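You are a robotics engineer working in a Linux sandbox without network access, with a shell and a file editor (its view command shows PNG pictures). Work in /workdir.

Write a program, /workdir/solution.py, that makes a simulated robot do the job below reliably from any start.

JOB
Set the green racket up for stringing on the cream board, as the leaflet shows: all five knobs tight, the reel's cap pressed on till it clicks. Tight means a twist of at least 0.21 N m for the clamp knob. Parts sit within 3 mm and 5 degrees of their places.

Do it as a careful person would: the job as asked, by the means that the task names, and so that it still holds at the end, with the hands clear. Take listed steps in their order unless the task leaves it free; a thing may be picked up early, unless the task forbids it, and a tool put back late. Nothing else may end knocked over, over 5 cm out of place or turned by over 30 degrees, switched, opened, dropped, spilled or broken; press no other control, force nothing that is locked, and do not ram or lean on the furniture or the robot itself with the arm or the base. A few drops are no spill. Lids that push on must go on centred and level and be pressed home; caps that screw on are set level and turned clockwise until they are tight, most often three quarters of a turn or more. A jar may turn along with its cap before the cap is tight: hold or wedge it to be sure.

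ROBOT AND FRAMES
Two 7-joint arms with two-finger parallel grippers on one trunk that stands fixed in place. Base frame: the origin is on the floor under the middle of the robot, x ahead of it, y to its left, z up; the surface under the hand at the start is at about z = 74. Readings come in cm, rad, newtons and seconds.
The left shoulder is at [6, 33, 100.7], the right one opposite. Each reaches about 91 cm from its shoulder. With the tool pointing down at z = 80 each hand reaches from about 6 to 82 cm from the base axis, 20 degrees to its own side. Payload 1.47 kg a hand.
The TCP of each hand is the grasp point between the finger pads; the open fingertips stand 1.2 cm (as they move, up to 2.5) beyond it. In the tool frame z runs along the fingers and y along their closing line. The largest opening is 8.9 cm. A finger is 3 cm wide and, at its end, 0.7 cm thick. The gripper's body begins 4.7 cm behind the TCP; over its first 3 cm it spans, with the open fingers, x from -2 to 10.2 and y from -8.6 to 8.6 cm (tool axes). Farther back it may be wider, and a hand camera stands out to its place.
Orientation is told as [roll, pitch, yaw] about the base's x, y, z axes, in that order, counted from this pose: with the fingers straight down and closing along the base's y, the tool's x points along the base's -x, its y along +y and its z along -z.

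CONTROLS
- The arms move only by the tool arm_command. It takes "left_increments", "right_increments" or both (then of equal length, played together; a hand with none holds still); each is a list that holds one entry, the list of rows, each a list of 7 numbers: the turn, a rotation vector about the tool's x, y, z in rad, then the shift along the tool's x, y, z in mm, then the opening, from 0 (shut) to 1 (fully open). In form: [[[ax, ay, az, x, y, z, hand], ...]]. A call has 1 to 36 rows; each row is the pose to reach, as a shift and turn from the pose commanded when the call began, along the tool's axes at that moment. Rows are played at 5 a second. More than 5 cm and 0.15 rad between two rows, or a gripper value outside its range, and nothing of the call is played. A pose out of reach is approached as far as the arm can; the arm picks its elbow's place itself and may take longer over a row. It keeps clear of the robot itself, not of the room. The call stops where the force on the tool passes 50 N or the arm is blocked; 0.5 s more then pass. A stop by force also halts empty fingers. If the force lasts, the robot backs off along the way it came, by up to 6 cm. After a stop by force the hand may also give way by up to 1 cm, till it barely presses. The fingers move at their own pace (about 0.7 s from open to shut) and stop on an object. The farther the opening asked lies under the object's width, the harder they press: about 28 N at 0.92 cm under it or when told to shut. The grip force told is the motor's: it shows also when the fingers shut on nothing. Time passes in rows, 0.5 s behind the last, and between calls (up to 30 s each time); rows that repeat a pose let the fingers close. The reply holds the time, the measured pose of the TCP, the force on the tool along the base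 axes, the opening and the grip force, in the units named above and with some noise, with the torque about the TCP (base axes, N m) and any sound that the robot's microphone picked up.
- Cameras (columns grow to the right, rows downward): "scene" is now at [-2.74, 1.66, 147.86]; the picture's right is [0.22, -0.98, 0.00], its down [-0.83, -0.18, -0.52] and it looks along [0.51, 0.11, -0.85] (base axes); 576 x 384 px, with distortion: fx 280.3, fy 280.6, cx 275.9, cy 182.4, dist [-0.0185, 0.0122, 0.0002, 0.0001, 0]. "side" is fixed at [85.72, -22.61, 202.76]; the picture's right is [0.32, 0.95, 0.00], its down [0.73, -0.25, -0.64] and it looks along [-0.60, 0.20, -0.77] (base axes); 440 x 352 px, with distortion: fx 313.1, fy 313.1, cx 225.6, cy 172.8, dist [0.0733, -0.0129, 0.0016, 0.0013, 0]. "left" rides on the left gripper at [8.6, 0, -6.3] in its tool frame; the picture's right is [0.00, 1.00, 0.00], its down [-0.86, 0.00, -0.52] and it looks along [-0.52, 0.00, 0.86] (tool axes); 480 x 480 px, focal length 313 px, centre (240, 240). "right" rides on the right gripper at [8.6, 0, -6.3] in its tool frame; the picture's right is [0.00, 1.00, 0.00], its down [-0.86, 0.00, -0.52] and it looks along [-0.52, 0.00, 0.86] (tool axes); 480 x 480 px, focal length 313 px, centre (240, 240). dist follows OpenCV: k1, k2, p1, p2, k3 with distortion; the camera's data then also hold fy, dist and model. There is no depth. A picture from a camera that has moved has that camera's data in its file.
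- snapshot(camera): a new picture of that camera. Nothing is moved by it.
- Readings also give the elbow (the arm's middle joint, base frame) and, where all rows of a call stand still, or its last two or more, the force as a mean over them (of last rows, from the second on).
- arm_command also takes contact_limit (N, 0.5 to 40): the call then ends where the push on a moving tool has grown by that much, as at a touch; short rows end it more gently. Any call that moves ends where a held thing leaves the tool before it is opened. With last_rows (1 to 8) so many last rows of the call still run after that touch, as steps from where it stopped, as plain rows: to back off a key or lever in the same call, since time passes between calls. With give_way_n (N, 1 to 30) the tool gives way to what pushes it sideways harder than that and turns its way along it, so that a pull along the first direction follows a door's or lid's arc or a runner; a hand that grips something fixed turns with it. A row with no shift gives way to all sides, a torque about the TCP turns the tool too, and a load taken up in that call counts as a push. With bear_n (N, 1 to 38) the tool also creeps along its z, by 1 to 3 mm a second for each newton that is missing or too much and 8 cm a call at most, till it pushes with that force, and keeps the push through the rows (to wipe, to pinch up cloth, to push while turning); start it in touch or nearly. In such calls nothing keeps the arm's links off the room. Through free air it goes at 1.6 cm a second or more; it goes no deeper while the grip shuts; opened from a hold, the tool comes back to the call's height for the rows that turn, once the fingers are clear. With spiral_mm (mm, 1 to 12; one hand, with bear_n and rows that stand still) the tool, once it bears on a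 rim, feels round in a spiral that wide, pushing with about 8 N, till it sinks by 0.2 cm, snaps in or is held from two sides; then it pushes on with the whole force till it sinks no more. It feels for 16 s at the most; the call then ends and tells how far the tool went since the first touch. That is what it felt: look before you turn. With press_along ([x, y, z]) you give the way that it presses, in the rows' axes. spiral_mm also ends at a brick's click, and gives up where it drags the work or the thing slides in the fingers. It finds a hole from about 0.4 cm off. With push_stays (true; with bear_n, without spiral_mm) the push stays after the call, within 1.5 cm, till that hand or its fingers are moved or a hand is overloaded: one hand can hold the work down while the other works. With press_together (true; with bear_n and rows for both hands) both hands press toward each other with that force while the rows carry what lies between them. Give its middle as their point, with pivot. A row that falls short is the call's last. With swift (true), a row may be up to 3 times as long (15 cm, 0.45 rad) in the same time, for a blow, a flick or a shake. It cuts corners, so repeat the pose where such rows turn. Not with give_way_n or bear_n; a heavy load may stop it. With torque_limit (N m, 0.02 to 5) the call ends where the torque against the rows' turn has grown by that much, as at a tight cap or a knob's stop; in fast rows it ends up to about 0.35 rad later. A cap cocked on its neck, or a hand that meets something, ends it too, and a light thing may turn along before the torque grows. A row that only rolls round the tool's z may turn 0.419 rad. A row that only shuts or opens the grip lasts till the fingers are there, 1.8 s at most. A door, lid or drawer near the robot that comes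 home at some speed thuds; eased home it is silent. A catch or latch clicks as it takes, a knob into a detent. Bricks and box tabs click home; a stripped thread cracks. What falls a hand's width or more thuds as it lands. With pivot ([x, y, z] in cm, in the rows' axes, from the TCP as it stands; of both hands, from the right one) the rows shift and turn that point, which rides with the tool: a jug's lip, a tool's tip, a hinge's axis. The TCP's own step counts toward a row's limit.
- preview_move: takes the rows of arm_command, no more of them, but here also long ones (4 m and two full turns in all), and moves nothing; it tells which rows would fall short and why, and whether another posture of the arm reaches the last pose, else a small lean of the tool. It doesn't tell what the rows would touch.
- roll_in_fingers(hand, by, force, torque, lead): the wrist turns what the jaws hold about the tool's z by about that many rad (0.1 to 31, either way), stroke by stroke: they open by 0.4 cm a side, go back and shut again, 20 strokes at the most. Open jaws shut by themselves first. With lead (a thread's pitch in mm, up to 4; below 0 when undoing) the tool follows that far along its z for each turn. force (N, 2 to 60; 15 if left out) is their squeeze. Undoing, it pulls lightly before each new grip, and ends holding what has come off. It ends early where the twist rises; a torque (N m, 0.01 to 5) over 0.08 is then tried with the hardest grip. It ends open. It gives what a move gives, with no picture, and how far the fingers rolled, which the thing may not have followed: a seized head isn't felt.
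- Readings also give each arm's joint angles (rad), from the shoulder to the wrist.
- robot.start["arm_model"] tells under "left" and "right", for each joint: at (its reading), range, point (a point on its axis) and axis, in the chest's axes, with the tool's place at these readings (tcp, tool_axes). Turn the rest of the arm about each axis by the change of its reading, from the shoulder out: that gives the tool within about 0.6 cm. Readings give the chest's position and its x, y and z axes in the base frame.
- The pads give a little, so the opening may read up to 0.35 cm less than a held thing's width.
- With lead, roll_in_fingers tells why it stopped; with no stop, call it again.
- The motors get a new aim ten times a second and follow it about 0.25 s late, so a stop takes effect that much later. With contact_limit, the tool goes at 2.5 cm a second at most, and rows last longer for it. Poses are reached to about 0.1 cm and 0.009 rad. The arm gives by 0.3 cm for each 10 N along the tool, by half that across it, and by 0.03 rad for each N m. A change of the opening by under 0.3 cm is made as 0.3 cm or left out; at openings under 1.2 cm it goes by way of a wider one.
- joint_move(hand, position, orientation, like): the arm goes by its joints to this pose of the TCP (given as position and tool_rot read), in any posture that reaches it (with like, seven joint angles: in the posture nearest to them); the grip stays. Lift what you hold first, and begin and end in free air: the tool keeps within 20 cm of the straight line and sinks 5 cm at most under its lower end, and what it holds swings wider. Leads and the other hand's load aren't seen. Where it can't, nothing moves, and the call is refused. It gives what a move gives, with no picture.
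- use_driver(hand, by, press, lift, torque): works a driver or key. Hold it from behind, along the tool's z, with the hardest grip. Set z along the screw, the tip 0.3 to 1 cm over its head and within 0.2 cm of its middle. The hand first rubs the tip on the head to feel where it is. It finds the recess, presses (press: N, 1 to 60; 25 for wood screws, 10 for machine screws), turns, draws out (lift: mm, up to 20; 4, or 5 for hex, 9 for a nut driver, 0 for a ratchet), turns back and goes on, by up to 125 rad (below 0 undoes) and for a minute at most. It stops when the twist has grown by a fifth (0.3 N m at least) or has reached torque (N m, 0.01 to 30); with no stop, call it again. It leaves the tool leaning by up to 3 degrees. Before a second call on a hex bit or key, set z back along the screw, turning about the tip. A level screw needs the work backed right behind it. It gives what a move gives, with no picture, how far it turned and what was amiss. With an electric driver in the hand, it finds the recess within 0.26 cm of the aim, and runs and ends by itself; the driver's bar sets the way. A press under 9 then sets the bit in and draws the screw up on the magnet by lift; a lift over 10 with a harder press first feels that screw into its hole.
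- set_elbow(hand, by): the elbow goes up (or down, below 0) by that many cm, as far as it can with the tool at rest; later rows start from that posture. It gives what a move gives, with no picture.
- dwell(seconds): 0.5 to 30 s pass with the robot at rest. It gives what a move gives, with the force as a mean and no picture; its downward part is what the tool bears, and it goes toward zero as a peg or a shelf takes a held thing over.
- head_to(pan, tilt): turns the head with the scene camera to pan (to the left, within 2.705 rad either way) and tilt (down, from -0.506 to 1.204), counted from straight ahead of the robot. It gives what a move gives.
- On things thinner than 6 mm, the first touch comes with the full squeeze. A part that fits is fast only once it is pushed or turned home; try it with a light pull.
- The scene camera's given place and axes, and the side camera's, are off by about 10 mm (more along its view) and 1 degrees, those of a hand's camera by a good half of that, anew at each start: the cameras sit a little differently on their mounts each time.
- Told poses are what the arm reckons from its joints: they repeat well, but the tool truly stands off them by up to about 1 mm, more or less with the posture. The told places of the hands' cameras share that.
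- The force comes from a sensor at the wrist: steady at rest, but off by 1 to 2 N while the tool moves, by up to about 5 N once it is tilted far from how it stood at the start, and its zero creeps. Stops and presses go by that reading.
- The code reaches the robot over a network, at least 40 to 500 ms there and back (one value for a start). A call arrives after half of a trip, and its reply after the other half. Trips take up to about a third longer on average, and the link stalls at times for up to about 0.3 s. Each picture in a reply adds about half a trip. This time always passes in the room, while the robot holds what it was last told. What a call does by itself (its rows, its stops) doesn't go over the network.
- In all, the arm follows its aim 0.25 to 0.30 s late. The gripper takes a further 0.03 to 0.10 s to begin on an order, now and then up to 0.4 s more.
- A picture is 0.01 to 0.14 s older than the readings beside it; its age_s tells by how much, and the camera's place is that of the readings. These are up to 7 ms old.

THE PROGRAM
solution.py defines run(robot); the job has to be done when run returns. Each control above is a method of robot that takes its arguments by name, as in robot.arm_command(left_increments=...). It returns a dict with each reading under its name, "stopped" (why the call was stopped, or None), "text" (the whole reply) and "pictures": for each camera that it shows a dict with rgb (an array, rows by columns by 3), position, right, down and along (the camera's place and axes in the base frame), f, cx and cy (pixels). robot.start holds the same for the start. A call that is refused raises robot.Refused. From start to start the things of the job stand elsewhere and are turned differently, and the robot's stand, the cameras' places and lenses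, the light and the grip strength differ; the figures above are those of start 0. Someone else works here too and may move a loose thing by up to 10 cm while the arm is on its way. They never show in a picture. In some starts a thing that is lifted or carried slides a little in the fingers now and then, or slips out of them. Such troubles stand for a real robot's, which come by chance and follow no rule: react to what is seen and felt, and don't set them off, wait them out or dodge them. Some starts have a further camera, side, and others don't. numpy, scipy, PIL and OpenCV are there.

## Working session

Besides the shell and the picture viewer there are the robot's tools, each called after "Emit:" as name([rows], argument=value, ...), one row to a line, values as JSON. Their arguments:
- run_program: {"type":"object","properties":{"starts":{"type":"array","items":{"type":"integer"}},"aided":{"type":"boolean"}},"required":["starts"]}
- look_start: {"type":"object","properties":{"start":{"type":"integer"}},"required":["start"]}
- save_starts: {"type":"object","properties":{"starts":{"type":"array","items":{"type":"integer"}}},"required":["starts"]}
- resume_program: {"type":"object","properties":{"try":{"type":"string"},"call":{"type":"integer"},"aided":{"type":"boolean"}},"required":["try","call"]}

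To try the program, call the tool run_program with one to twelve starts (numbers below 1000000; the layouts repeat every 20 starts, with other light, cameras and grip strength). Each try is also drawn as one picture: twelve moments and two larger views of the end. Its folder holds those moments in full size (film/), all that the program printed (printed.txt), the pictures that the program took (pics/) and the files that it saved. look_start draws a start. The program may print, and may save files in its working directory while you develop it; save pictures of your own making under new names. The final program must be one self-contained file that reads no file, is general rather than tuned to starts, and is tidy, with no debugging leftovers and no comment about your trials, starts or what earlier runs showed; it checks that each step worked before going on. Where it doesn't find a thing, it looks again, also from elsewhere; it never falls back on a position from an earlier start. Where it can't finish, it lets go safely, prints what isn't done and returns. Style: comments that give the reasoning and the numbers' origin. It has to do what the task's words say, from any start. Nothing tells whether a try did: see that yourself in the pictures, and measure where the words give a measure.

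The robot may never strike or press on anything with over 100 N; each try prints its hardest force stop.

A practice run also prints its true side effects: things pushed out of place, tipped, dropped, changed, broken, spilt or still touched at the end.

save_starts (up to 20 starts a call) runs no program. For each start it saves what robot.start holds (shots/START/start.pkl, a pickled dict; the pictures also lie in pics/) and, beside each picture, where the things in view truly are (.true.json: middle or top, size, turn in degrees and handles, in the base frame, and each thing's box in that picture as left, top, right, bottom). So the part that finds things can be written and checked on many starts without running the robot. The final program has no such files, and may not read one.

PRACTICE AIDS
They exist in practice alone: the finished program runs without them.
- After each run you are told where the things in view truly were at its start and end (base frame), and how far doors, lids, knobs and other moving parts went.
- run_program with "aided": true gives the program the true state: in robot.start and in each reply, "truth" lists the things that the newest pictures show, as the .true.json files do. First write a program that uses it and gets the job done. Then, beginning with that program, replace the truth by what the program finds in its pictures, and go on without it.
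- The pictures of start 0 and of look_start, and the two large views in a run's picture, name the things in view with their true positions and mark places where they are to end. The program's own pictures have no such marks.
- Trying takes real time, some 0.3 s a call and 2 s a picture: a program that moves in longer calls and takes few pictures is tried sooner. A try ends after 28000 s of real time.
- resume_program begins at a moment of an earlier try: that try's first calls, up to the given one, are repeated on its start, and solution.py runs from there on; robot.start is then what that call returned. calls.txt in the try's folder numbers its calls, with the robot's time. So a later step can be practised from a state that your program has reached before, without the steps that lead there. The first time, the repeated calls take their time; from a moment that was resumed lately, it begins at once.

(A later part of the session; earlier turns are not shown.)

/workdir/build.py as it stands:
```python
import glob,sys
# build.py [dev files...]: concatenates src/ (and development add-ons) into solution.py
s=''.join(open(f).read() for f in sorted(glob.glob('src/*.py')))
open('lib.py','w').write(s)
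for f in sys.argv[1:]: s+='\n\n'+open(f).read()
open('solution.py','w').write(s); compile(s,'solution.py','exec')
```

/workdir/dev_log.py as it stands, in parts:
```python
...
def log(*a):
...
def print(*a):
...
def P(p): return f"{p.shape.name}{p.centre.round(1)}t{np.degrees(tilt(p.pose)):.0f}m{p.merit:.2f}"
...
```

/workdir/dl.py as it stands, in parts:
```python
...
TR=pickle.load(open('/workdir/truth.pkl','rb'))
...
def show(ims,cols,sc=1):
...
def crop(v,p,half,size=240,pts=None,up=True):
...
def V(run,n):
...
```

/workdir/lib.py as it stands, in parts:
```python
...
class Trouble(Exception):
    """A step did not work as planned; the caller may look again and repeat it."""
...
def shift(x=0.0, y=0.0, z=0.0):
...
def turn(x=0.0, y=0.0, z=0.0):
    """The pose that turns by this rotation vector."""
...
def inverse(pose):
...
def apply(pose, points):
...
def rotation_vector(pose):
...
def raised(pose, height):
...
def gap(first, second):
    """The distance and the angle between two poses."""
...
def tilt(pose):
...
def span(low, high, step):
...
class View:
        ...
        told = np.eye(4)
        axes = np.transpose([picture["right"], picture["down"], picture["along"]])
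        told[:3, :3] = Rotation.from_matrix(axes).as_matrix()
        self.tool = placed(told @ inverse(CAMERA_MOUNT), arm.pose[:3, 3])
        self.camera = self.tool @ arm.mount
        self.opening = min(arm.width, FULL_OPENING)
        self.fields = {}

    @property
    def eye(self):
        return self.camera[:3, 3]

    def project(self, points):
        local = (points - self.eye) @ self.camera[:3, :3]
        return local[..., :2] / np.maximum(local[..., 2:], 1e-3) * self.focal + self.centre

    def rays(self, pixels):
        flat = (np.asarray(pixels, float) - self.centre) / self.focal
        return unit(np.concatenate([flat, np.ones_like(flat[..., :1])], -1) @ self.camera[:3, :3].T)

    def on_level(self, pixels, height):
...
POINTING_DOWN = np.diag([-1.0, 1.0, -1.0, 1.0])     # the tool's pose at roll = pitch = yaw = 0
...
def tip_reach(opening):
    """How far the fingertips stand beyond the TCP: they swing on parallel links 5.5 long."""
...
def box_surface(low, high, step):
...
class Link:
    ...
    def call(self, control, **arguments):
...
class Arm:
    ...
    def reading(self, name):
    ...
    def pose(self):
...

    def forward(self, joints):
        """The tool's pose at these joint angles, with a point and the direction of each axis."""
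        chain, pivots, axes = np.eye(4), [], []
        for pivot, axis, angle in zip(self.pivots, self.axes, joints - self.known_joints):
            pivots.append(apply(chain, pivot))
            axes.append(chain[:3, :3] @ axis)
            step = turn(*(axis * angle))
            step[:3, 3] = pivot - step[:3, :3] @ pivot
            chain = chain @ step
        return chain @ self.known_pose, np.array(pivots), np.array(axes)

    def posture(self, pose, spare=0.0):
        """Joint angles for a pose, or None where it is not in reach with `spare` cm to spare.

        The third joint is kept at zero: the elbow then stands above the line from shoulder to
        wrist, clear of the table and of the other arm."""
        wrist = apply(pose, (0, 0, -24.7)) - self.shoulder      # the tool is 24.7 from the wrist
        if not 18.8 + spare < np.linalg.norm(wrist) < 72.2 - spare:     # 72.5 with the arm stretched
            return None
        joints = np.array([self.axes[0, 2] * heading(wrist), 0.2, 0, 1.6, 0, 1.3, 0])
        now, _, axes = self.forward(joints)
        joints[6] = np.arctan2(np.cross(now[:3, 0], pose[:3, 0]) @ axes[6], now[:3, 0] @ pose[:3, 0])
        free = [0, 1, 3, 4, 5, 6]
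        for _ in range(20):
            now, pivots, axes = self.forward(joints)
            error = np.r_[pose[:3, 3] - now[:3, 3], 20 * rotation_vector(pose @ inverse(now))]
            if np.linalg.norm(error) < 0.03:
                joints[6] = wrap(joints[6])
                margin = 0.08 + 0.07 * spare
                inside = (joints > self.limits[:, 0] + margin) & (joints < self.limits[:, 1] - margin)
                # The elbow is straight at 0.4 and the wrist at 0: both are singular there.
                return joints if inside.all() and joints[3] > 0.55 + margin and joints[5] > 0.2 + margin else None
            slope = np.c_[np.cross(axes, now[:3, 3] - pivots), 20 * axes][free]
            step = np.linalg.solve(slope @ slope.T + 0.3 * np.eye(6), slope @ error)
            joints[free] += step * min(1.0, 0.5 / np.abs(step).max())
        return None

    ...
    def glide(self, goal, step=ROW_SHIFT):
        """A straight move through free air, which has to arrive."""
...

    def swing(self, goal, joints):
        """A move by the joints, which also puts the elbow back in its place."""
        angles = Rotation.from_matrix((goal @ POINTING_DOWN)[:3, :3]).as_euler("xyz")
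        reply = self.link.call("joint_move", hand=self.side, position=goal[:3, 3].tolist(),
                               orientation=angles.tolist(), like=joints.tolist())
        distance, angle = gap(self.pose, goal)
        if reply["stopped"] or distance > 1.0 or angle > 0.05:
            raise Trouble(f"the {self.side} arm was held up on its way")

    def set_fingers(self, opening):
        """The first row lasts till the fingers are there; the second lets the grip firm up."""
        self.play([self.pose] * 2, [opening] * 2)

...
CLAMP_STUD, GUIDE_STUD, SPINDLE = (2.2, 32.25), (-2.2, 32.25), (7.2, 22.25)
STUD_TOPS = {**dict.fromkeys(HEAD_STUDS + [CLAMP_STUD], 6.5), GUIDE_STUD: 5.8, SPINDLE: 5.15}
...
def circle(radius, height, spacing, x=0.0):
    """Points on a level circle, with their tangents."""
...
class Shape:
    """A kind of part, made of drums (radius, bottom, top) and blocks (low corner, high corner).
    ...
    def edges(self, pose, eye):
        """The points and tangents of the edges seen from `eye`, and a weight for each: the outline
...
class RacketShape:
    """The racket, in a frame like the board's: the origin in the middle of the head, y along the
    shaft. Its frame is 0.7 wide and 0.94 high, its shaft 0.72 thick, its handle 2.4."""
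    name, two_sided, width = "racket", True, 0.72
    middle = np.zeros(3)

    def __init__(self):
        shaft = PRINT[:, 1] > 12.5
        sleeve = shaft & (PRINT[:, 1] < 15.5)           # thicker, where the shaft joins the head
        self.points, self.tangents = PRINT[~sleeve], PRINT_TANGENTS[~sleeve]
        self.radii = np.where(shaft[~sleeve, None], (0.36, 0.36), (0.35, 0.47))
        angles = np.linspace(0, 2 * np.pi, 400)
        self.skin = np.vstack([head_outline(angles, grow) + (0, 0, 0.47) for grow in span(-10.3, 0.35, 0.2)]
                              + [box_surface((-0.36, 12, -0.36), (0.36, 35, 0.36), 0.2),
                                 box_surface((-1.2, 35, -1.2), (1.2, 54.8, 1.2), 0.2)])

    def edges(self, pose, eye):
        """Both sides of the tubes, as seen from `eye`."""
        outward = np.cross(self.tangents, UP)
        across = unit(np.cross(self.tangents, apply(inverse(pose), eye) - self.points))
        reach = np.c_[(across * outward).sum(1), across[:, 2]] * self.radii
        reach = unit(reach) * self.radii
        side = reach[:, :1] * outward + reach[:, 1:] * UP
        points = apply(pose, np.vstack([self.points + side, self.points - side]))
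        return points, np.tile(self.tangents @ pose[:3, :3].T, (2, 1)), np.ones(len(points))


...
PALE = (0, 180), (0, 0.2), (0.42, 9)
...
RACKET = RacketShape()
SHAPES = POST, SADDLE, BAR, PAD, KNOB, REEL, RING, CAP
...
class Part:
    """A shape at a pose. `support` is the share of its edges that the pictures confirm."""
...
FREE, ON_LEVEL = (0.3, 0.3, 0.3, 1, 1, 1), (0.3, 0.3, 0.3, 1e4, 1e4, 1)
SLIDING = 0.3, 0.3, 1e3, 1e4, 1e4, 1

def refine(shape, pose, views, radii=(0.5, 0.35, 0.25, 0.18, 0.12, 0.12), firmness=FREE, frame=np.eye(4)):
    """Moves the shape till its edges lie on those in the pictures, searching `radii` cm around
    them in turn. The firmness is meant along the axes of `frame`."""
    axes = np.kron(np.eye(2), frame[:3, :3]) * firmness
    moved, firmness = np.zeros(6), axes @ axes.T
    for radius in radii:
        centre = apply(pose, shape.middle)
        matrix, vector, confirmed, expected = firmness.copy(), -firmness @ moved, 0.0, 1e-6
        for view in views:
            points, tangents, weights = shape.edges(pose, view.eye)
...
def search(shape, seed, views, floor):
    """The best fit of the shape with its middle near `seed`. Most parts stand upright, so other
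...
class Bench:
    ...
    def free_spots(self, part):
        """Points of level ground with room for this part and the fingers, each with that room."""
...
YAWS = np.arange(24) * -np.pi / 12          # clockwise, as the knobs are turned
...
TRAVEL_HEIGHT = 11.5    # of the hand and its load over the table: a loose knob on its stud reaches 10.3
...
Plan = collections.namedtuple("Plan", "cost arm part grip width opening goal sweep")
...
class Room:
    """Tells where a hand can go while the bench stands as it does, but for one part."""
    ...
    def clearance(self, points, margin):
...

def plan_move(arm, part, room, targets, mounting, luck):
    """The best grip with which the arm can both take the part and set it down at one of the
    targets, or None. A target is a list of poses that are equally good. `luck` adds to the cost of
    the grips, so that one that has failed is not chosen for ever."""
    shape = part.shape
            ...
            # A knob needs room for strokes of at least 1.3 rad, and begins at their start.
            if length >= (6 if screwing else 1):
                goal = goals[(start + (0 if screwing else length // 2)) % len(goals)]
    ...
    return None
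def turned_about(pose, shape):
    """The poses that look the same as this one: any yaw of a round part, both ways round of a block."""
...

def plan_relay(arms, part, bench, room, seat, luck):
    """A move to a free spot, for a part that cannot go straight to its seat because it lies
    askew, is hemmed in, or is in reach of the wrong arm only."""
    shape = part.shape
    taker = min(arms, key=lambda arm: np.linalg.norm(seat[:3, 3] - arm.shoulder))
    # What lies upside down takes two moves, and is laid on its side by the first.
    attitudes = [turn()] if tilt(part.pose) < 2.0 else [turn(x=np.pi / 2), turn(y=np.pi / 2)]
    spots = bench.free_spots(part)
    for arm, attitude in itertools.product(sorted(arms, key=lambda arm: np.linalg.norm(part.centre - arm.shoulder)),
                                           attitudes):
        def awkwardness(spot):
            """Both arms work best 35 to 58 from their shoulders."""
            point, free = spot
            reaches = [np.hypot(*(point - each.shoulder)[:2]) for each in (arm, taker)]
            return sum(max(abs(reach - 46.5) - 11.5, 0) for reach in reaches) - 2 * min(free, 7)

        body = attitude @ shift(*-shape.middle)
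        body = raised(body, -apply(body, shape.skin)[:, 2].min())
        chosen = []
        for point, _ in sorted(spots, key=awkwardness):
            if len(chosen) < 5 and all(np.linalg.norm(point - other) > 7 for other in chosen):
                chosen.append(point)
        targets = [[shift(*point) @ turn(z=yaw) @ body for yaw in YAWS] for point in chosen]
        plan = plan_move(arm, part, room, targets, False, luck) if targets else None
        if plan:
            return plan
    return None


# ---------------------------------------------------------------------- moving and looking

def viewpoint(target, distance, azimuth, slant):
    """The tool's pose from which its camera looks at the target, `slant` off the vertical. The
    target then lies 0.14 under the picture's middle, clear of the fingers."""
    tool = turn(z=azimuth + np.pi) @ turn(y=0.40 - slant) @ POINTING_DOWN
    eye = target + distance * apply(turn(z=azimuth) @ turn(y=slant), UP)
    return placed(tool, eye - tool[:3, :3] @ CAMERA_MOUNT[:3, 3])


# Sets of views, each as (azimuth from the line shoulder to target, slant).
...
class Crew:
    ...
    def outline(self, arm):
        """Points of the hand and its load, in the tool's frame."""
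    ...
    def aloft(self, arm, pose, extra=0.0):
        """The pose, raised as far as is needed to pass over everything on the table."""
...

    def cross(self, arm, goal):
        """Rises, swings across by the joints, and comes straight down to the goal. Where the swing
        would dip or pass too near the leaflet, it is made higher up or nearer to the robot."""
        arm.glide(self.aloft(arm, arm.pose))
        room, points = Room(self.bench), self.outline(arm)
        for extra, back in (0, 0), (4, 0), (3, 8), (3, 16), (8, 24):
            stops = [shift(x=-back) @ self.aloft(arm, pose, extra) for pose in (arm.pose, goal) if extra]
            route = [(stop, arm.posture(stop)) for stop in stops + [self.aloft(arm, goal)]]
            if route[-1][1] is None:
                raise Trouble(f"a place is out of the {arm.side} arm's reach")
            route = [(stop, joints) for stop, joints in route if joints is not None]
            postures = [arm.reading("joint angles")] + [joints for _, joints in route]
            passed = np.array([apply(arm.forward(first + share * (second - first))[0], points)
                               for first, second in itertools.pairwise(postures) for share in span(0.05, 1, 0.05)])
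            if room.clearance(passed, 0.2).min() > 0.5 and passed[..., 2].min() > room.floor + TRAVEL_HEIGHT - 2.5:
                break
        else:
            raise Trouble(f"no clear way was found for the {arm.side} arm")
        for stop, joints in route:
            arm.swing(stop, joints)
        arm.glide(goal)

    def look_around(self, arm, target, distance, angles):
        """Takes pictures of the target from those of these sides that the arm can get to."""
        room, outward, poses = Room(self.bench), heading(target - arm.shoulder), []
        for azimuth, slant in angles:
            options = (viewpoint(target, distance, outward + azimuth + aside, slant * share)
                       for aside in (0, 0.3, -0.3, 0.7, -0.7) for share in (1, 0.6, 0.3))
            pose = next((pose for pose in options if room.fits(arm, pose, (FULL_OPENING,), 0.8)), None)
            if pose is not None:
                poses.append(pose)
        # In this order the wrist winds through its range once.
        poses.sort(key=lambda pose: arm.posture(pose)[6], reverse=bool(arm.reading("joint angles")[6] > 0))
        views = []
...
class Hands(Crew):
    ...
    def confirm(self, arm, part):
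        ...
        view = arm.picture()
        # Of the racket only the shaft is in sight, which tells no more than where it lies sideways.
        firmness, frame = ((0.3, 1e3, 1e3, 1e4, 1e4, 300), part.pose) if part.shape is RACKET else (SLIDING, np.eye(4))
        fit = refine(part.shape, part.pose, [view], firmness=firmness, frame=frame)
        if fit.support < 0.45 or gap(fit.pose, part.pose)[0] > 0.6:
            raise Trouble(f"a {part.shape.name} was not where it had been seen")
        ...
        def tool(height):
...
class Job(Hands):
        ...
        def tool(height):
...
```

View /workdir/v/a.png

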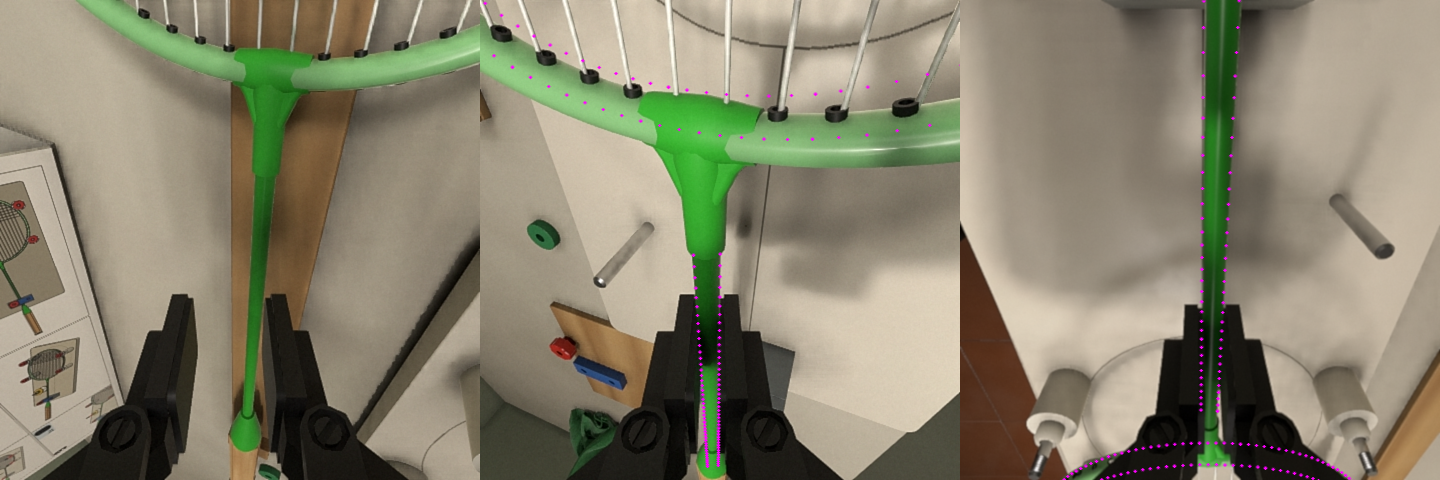

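```bash
cd /workdir; export OMP_NUM_THREADS=1; python3 - <<'E'
from dl import *
print([t for t in TR[14] if 'racket' in t[0]])
R0=shift(80.97,-28.28,77.04)
v=V('016_start14',43)
rad=(1.0,0.8,0.6,0.5,0.35,0.25,0.18,0.12)
for f in ((0.3,1e3,1e3,1e4,1e4,300),(0.3,.3,1e3,1e4,1e4,300),(0.3,.3,.3,1e4,1e4,30),(.3,.3,.3,1,1,1)):
    r=refine(RACKET,R0,[v],rad,f,R0); print(r.pose[:3,3],rotation_vector(r.pose)*100,r.support, apply(r.pose,(0,12,0)))
print(v.tool[:3,3],v.tool[:3,:3])
v=V('016_start14',44); P=v.tool@v.d['load'][1]
for f in ((1e3,.3,1e3,1e4,1e4,1e4),(1e3,.3,.3,1e4,1e4,1e4),(1e3,.3,.3,1,1e4,1e4),(.3,.3,.3,1,1,1)):
    r=refine(RACKET,P,[v],rad,f,P); D=inverse(P)@r.pose; print(D[:3,3],rotation_vector(D)*100,r.support,apply(D,(0,20,0))-(0,20,0))
E
grep -n "" runs/016_start14/calls.txt | awk -F: '$1>=1' | grep -E " (48[0-9]|49[0-9])\.[0-9]" | head -20 | cut -c1-160
```

```text
[('part-strung racket', array([81. , -7.1, 77.1]), -90.0, 0.0)]
[ 80.98 -28.28  77.04] [ 0.    0.   -0.11] 0.7635646156776448 [ 80.99 -16.28  77.04]
[ 81.01 -28.2   77.04] [-0.   -0.   -0.01] 0.8265067610892665 [ 81.01 -16.2   77.04]
[ 81.   -28.21  77.05] [-0.   -0.   -0.02] 0.8259844966818553 [ 81.   -16.21  77.05]
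[ 80.87 -28.22  77.48] [-3.51 -2.5  -1.01] 0.828864448403141 [ 80.99 -16.23  77.06]
[80.35 -8.83 82.17] [[ 0.07 -0.94  0.35]
 [-0.99 -0.01  0.17]
 [-0.16 -0.35 -0.92]]
[-0.    0.26 -0.  ] [-0.  0.  0.] 0.47086359443824527 [-0.    0.26 -0.  ]
[0.   0.01 0.66] [-0. -0.  0.] 0.4167372893173658 [-0.    0.01  0.66]
[-0.    0.18  0.35] [-1.64  0.    0.  ] 0.5233853387056114 [-0.    0.17  0.02]
[-1.95  2.5   3.45] [-52.34  -4.87 -17.22] 0.27299829676369247 [ 1.57 -0.46 -6.41]
224:224 480.7 s arm_command
225:225 482.1 s dwell
226:226 482.4 s snapshot
227:227 485.3 s arm_command
228:228 486.4 s arm_command
229:229 488.2 s arm_command
230:230 489.7 s arm_command
231:231 491.5 s arm_command
232:232 495.6 s arm_command
233:233 497.1 s arm_command
234:234 498.5 s dwell
235:235 498.8 s snapshot
```

```bash
cd /workdir; export OMP_NUM_THREADS=1; python3 - <<'E'
from dl import *
v=V('016_start14',44); P=v.tool@v.d['load'][1]
g=apply(inverse(P),v.tool[:3,3]); print(g, inverse(P)[:3,:3]@v.tool[:3,:3])
ax=inverse(P)[:3,:3]@v.tool[:3,1]
res=[]
for roll,pitch,s in itertools.product(span(-.24,.24,.03),span(-.15,.15,.015),span(-.6,.6,.15)):
    Q=P@shift(y=20)@turn(*(ax*pitch))@turn(y=roll)@shift(y=-20+s)
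    res.append((refine(RACKET,Q,[v],(0.15,),(1e4,)*6).support,roll,pitch,s))
res.sort(reverse=True); print(np.array(res[:14]).round(3).tolist())
_,roll,pitch,s=res[0]; Q=P@shift(y=20)@turn(*(ax*pitch))@turn(y=roll)@shift(y=-20+s)
im=v.rgb.copy()
for u in v.project(RACKET.edges(Q,v.eye)[0]):
    if abs(u).max()<1e3: cv2.circle(im,(int(u[0]*4),int(u[1]*4)),4,(255,0,255),-1,cv2.LINE_AA,2)
show([im],1,1.5)
E
```

```text
[-0.61 19.41  1.62] [[ 0.06 -0.94  0.35]
 [-0.99  0.    0.16]
 [-0.15 -0.35 -0.92]]
[[0.673, -0.03, 0.12, -0.15], [0.664, -0.03, 0.15, -0.3], [0.663, 0.0, 0.12, -0.15], [0.66, 0.0, 0.075, 0.15], [0.643, -0.03, 0.105, 0.0], [0.636, -0.03, 0.09, 0.0], [0.629, -0.06, 0.105, -0.15], [0.627, -0.03, 0.075, 0.15], [0.621, 0.0, 0.105, 0.0], [0.62, -0.09, 0.09, -0.15], [0.618, -0.06, 0.09, -0.15], [0.615, -0.06, 0.075, 0.0], [0.613, 0.0, 0.045, 0.3], [0.611, 0.03, 0.075, 0.15]]
```

View /workdir/v/a.png

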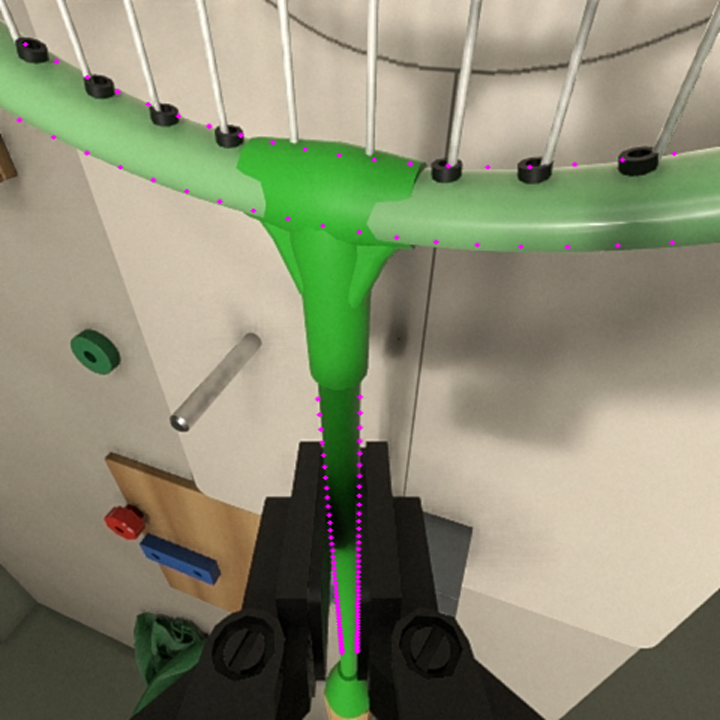

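```bash
cd /workdir; export OMP_NUM_THREADS=1; python3 - <<'E'
import re
def sub(f,a,b,n=1):
    s=open(f).read(); assert s.count(a)>=1,(f,a); open(f,'w').write(s.replace(a,b,n))
def between(f,a,b,new):
    s=open(f).read(); i=s.index(a); j=s.index(b,i) if b else len(s); open(f,'w').write(s[:i]+new+s[j:])
open('ed.py','w').write('''def sub(f,a,b,n=1):
    import glob; f=glob.glob('/workdir/src/'+f+'*')[0]
    s=open(f).read(); assert s.count(a)>=1,(f,a); open(f,'w').write(s.replace(a,b,n))
def between(f,a,b,new):
    import glob; f=glob.glob('/workdir/src/'+f+'*')[0]
    s=open(f).read(); i=s.index(a); j=s.index(b,i) if b else len(s); open(f,'w').write(s[:i]+new+s[j:])
''')
from ed import *
sub('40','''                              + [box_surface((-0.36, 12, -0.36), (0.36, 35, 0.36), 0.2),
                                 box_surface((-1.2, 35, -1.2), (1.2, 54.8, 1.2), 0.2)])''',
'''                              + [circle(np.interp(y, (34.6, 35, 39), (0.36, 0.5, 1.25)), y, 0.1)[:, (0, 2, 1)]
                                 for y in span(12, 54.8, 0.2)])''')
sub('40','''shaft. Its frame is 0.7 wide and 0.94 high, its shaft 0.72 thick, its handle 2.4."""''',
'''shaft. Its frame is 0.7 wide and 0.94 high and its shaft 0.72 thick; from y = 35 to 39 a cone
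    leads on to the handle, which is 2.5 thick."""''')
between('45','def refine(','        matrix, vector, confirmed','''def refine(shape, pose, views, radii=(0.5, 0.35, 0.25, 0.18, 0.12, 0.12), firmness=FREE, frame=None):
    """Moves the shape till its edges lie on those in the pictures, searching `radii` cm around
    them in turn. The firmness is meant in `frame`, or else at the shape's middle in base axes."""
    frame = shift(*apply(pose, shape.middle)) if frame is None else frame
    axes = np.kron(np.eye(2), frame[:3, :3]) * firmness
    moved, firmness = np.zeros(6), axes @ axes.T
    for radius in radii:
        centre = frame[:3, 3] + moved[:3]
''')
between('20','    def swing(','    def set_fingers','''    def swing(self, goal, joints, splits=3):
        """A move by the joints, which also puts the elbow back in its place. The robot refuses one
        in which the tool strays far from the straight line: that is made in two halves."""
        angles = Rotation.from_matrix((goal @ POINTING_DOWN)[:3, :3]).as_euler("xyz")
        try:
            reply = self.link.call("joint_move", hand=self.side, position=goal[:3, 3].tolist(),
                                   orientation=angles.tolist(), like=joints.tolist())
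        except Trouble:
            if not splits:
                raise
            halfway = (self.joints + joints) / 2
            self.swing(self.forward(halfway)[0], halfway, splits - 1)
            self.swing(goal, joints, splits - 1)
            return
        distance, angle = gap(self.pose, goal)
        if reply["stopped"] or distance > 1.0 or angle > 0.05:
            raise Trouble(f"the {self.side} arm was held up on its way")

''')
sub('20','''    def forward(self, joints):''','''    @property
    def joints(self):
        return self.reading("joint angles")

    def forward(self, joints):''')
between('70','    def cross(','    def look_around','''    def cross(self, arm, goal):
        """Rises, swings across by the joints, and comes straight down to the goal."""
        arm.glide(self.aloft(arm, arm.pose))
        above = self.aloft(arm, goal)
        end = arm.posture(above)
        if end is None:
            raise Trouble(f"a place is out of the {arm.side} arm's reach")
        for joints in self.detour(arm, arm.joints, end):
            arm.swing(arm.forward(joints)[0], joints)
        arm.swing(above, end)
        arm.glide(goal)

    def detour(self, arm, start, end):
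        """The postures by way of which a swing neither dips nor passes too near the leaflet: none
        if that can be, else ones with the arm lifted and drawn in."""
        room, points = Room(self.bench), self.outline(arm)

        def is_clear(first, second):
            passed = np.array([apply(arm.forward(first + share * (second - first))[0], points)
                               for share in span(0.05, 1, 0.05)])
            return room.clearance(passed, 0.2).min() > 0.5 and passed[..., 2].min() > room.floor + TRAVEL_HEIGHT - 2.5

        if is_clear(start, end):
            return []
        for bend, shares, lift in itertools.product((0, 0.3, 0.6, 1.0), ([0.5], [0.2, 0.8], [0, 1]), (0.08, 0.2, 0.4)):
            # Shoulder, elbow and wrist together leave the tool's tilt as it is.
            aside = np.array([0, -lift - bend / 2, 0, bend, 0, lift - bend / 2, 0])
            stops = [np.clip(start + share * (end - start) + aside, *(arm.limits + (0.1, -0.1)).T) for share in shares]
            if all(is_clear(*leg) for leg in itertools.pairwise([start, *stops, end])):
                return stops
        raise Trouble(f"no clear way was found for the {arm.side} arm")

''')
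sub('70','bool(arm.reading("joint angles")[6] > 0)','bool(arm.joints[6] > 0)')
sub('60','def plan_move(arm, part, room, targets, mounting, luck):','def plan_move(arm, part, room, targets, mounting, luck, leads_on=lambda goal: True):')
sub('60','''    the grips, so that one that has failed is not chosen for ever."""''','''    the grips, so that one that has failed is not chosen for ever. `leads_on` may turn down a goal."""''')
between('60','            if length >= (6 if screwing','    return None\n\n\ndef turned_about','''            if length < (6 if screwing else 1):
                continue
            for k in [0] if screwing else sorted(range(length), key=lambda k: abs(k - length // 2)):
                goal = goals[(start + k) % len(goals)]
                if leads_on(goal):
                    return Plan(cost, arm, part, poses[i], widths[i], openings[0], goal,
                                (min(length, 22) - 1) * np.pi / 12)
''')
between('60','def plan_relay(',None,'''def plan_relay(arms, part, bench, room, seat, luck):
    """A move to a free spot, for a part that cannot go straight to its seat because it lies
    askew, is hemmed in, or is in reach of the wrong arm only. The move is one after which the
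    part can go on: to its seat if it then stands upright, else to a spot where it does."""
    shape, spots, known = part.shape, bench.free_spots(part), {}
    taker = min(arms, key=lambda arm: np.linalg.norm(seat[:3, 3] - arm.shoulder))

    def targets(arm, attitude):
        def awkwardness(spot):
            """Both arms work best 35 to 58 from their shoulders."""
            point, free = spot
            reaches = [np.hypot(*(point - each.shoulder)[:2]) for each in (arm, taker)]
            return sum(max(abs(reach - 46.5) - 11.5, 0) for reach in reaches) - 2 * min(free, 7)

        body = attitude @ shift(*-shape.middle)
        body = raised(body, -apply(body, shape.skin)[:, 2].min())
        chosen = []
        for point, _ in sorted(spots, key=awkwardness):
            if len(chosen) < 5 and all(np.linalg.norm(point - other) > 7 for other in chosen):
                chosen.append(point)
        return [[shift(*point) @ turn(z=yaw) @ body for yaw in YAWS] for point in chosen]

    def leads_on(goal):
        key = np.round(goal[:3, 2:] if shape.drums else goal, 2).tobytes()
        if key not in known:
            upright = tilt(goal) < 0.01
            known[key] = any(plan_move(arm, Part(shape, goal), room,
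                                       [turned_about(seat, shape)] if upright else targets(arm, turn()), upright, luck)
                             for arm in arms)
        return known[key]

    # What cannot be stood up at once, such as a part that lies upside down, is first laid on its side.
    for attitude, arm in itertools.product((turn(), turn(x=np.pi / 2), turn(y=np.pi / 2))[:2 + bool(shape.blocks)],
                                           sorted(arms, key=lambda arm: np.linalg.norm(part.centre - arm.shoulder))):
        plan = plan_move(arm, part, room, targets(arm, attitude), False, luck, leads_on) if spots else None
        if plan:
            return plan
    return None
''')
sub('80','''        # Of the racket only the shaft is in sight, which tells no more than where it lies sideways.
        firmness, frame = ((0.3, 1e3, 1e3, 1e4, 1e4, 300), part.pose) if part.shape is RACKET else (SLIDING, np.eye(4))
        fit = refine(part.shape, part.pose, [view], firmness=firmness, frame=frame)
''','''        if part.shape is RACKET:    # little more than the shaft is in sight, which says least about its length
            fit = refine(RACKET, part.pose, [view], firmness=(0.3, 20, 1e3, 1e4, 1e4, 300), frame=part.pose @ shift(y=20))
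        else:
            fit = refine(part.shape, part.pose, [view], firmness=SLIDING)
''')
E
python3 build.py; cat > q11.py <<'E'
from dl import *
def check(v,shape,loadpose):
    expected=v.tool@loadpose
    frame=v.tool@shift(z=tip_reach(v.opening)-0.7)
    out=[]
    before=refine(shape,expected,[v],(0.12,),(1e4,)*6)
    for pitch in (0,.1,-.1,.2,-.2):
        g=frame@turn(y=pitch)@inverse(frame)@expected
        f=refine(shape,g,[v],(0.8,0.6,0.4,0.25,0.18,0.12,0.12),(15,1e3,15,60 if shape is RACKET else 1e4,40,1e4),frame)
        D=inverse(frame)@f.pose@inverse(expected)@frame
        out.append((round(f.support,2),D[:3,3].round(2),rotation_vector(D).round(3)))
    return round(before.support,2),out
np.set_printoptions(precision=3)
for run,ns in (('016_start14',(44,54,59,61)),('016_start0',(30,36))):
  for n in ns:
    v=V(run,n); sh=[s for s in SHAPES+(RACKET,) if s.name==v.d['load'][0]][0]
    b,o=check(v,sh,v.d['load'][1]); print(n,sh.name,b)
    for x in o: print('   ',*x)
E
python3 q11.py
```

```text
44 racket 0.34
    0.58 [-0.05 -0.   -0.09] [ 0.021  0.043 -0.006]
    0.72 [ 0.08 -0.   -0.17] [0.015 0.107 0.001]
    0.34 [-0.3   0.    0.05] [-0.05  -0.207  0.001]
    0.44 [ 0.   -0.   -0.02] [0.042 0.197 0.004]
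    0.31 [-0.26  0.    0.05] [-0.057 -0.338  0.004]
54 racket 0.91
    0.94 [-0.02 -0.   -0.06] [-0.003 -0.003  0.   ]
    0.87 [ 0.03 -0.    0.13] [-0.033  0.063 -0.   ]
    0.92 [-0.04  0.   -0.19] [-0.053 -0.079  0.004]
    0.58 [ 0.08 -0.    0.23] [-0.038  0.165 -0.003]
    0.92 [-0.02  0.   -0.18] [-0.048 -0.109  0.005]
59 bar 0.88
    0.93 [-0.05  0.    0.01] [ 0.    -0.001  0.   ]
    0.92 [-0.04  0.   -0.  ] [0.    0.002 0.   ]
    0.93 [-0.06  0.    0.02] [ 0.    -0.004  0.   ]
    0.92 [-0.02  0.   -0.01] [0.    0.004 0.   ]
    0.92 [-0.07  0.    0.03] [ 0.    -0.006  0.   ]
61 bar 0.86
    0.92 [-0.06  0.    0.08] [0.    0.002 0.   ]
    0.91 [-0.04  0.    0.06] [-0.     0.007  0.   ]
    0.92 [-0.08  0.    0.1 ] [ 0.    -0.002  0.   ]
    0.9 [-0.02  0.    0.04] [-0.     0.012  0.   ]
    0.92 [-0.09  0.    0.12] [ 0.    -0.007  0.   ]
30 post 0.67
    0.69 [-0.03 -0.   -0.  ] [ 0.    -0.012 -0.   ]
    0.69 [-0.05 -0.    0.03] [ 0.    -0.001  0.   ]
    0.68 [-0.   -0.   -0.03] [-0.    -0.024 -0.   ]
    0.67 [-0.07 -0.    0.06] [0.    0.016 0.   ]
    0.67 [ 0.02 -0.   -0.06] [ 0.   -0.04 -0.  ]
36 post 0.75
    0.76 [-0.06 -0.    0.06] [-0.     0.024 -0.   ]
    0.75 [-0.06 -0.    0.09] [ 0.     0.046 -0.   ]
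    0.82 [-0.06 -0.   -0.01] [-0.    -0.006 -0.   ]
    0.72 [ 0.02 -0.   -0.03] [ 0.    0.11 -0.  ]
    0.5 [-0.09 -0.    0.17] [ 0.    -0.137  0.   ]
```

```bash
cd /workdir; export OMP_NUM_THREADS=1; grep -h "fit_on\|== " runs/016_start0/log.txt runs/016_start14/log.txt | cut -c1-70 | head -24; cat > q12.py <<'E'
from dl import *
import re
ims=[]
for run in ('016_start0','016_start14'):
  stud=None
  for l in open(f'runs/{run}/log.txt'):
    m=re.search(r'== (\w+) \((.*)\)',l)
    if m: name=m[1]; stud=eval(m[2])
    m=re.search(r'fit_on v (\d+)',l)
    if m:
      st=stud if name=='post' else CLAMP_STUD
      for n,lo in ((int(m[1])-1,2.0),(int(m[1]),4.7)):
        v=V(run,n); B=v.d['board']; S=Shape('stud',1,PALE,drums=[(0.4,lo,6.45)]); P=B@shift(*st,0)
        r=refine(S,P,[v],(0.25,0.18,0.12),(3,3,1e3,1e4,1e4,1e4))
        f=[refine(S,shift(*d)@P,[v],(0.25,0.18,0.12),(3,3,1e3,1e4,1e4,1e4)).support for d in ((1.5,0,0),(0,1.5,0),(-1.5,0,0),(0,-1.5,0),(3,3,0),(-3,3,0))]
        print(run,n,name,round(r.support,2),(inverse(v.tool)[:3,:3]@(r.pose-P)[:3,3]),np.round(f,2))
        ims.append(crop(v,apply(P,(0,0,5)),4,200,S.edges(r.pose,v.eye)[0]))
show(ims,8)
E
python3 q12.py
```

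```text
118/52 == post (10.4, 6.82)
174/54    fit_on v 25 sup0.56 d(tool) [ 0.07  0.   -0.  ] rot [ 0. -0.
174/54 == post (10.4, -6.82)
205/56    fit_on v 28 sup0.58 d(tool) [ 0.05 -0.   -0.  ] rot [ 0. -0.
205/56 == post (-10.4, 6.82)
261/58    fit_on v 31 sup0.64 d(tool) [-0.05 -0.03 -0.  ] rot [-0. -0.
261/58 == post (-10.4, -6.82)
137/44 == post (10.4, 6.82)
245/48    fit_on v 26 sup0.66 d(tool) [-0.   -0.06 -0.  ] rot [-0. -0.
245/48 == post (10.4, -6.82)
293/50    fit_on v 29 sup0.62 d(tool) [-0.03  0.03 -0.  ] rot [ 0. -0.
293/50 == post (-10.4, 6.82)
351/51    fit_on v 32 sup0.59 d(tool) [-0.08 -0.08 -0.  ] rot [-0. -0.
351/51 == post (-10.4, -6.82)
413/53    fit_on v 38 sup0.80 d(tool) [-0.04 -0.09 -0.01] rot [-0. -0.
413/53 == saddle (0.0, 32.25)
469/54    fit_on v 42 sup0.63 d(tool) [0.01 0.11 0.01] rot [-0.01 -0. 
616/59 == bar (0.0, 32.25)
016_start0 24 post 0.63 [ 0.04 -0.01 -0.  ] [0.06 0.07 0.06 0.22 0.07 0.07]
016_start0 25 post 0.78 [ 0.1  -0.02 -0.  ] [0.24 0.28 0.06 0.14 0.24 0.01]
016_start0 27 post 0.64 [ 0.03 -0.02 -0.  ] [0.03 0.23 0.24 0.19 0.08 0.01]
016_start0 28 post 0.71 [ 0.08 -0.03 -0.  ] [0.23 0.2  0.26 0.15 0.23 0.01]
016_start0 30 post 0.57 [ 0.12 -0.01 -0.  ] [0.36 0.35 0.13 0.24 0.13 0.1 ]
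016_start0 31 post 0.7 [ 0.05 -0.02  0.  ] [0.13 0.22 0.2  0.12 0.12 0.12]
016_start14 25 post 0.57 [ 0.06  0.02 -0.  ] [0.24 0.06 0.1  0.07 0.06 0.11]
016_start14 26 post 0.75 [ 0.1  -0.01  0.  ] [0.26 0.07 0.08 0.17 0.06 0.1 ]
016_start14 28 post 0.53 [ 0.04 -0.02 -0.  ] [0.26 0.12 0.17 0.1  0.07 0.02]
016_start14 29 post 0.73 [0.08 0.02 0.  ] [0.21 0.14 0.15 0.1  0.13 0.02]
016_start14 31 post 0.61 [-0.   -0.01  0.  ] [0.19 0.15 0.17 0.11 0.33 0.3 ]
016_start14 32 post 0.7 [ 0.   -0.03 -0.  ] [0.36 0.4  0.1  0.1  0.36 0.42]
016_start14 37 post 0.25 [-0.01 -0.05 -0.  ] [0.29 0.31 0.14 0.12 0.02 0.13]
016_start14 38 post 0.83 [ 0.05 -0.11  0.01] [0.35 0.34 0.41 0.1  0.03 0.14]
016_start14 41 saddle 0.12 [-0.   -0.13 -0.  ] [0.17 0.13 0.33 0.19 0.02 0.19]
016_start14 42 saddle 0.41 [-0.1  -0.02 -0.1 ] [0.11 0.19 0.23 0.18 0.12 0.06]
```

View /workdir/v/a.png

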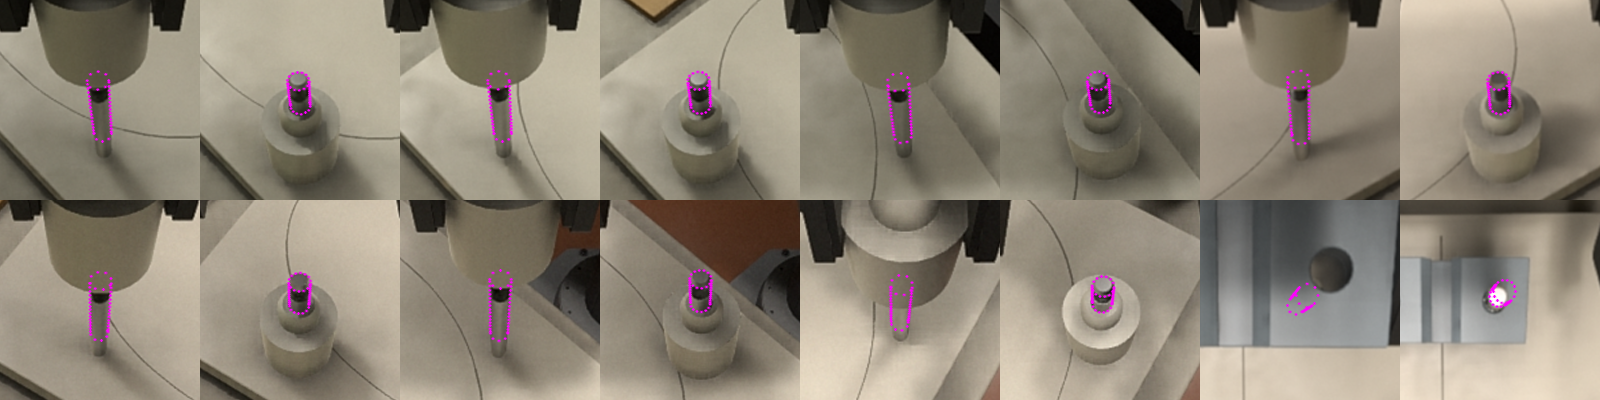

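```bash
cd /workdir; export OMP_NUM_THREADS=1; python3 - <<'E'
from dl import *
ims=[]
for n in (42,56,57,3):
    v=V('016_start14',n); B=v.d['board'] if n>10 else V('016_start14',42).d['board']
    if n<10: v.camera=v.tool@V('016_start14',42).d['mount']
    pts=np.vstack([apply(B,circle(.4,top,.15)[:,:3]+(*s,0)) for s,top in STUD_TOPS.items()])
    ims.append(crop(v,apply(B,(0,32.25,5)),4.5,400,pts))
show(ims,4)
E
```

```text
(no output)
```

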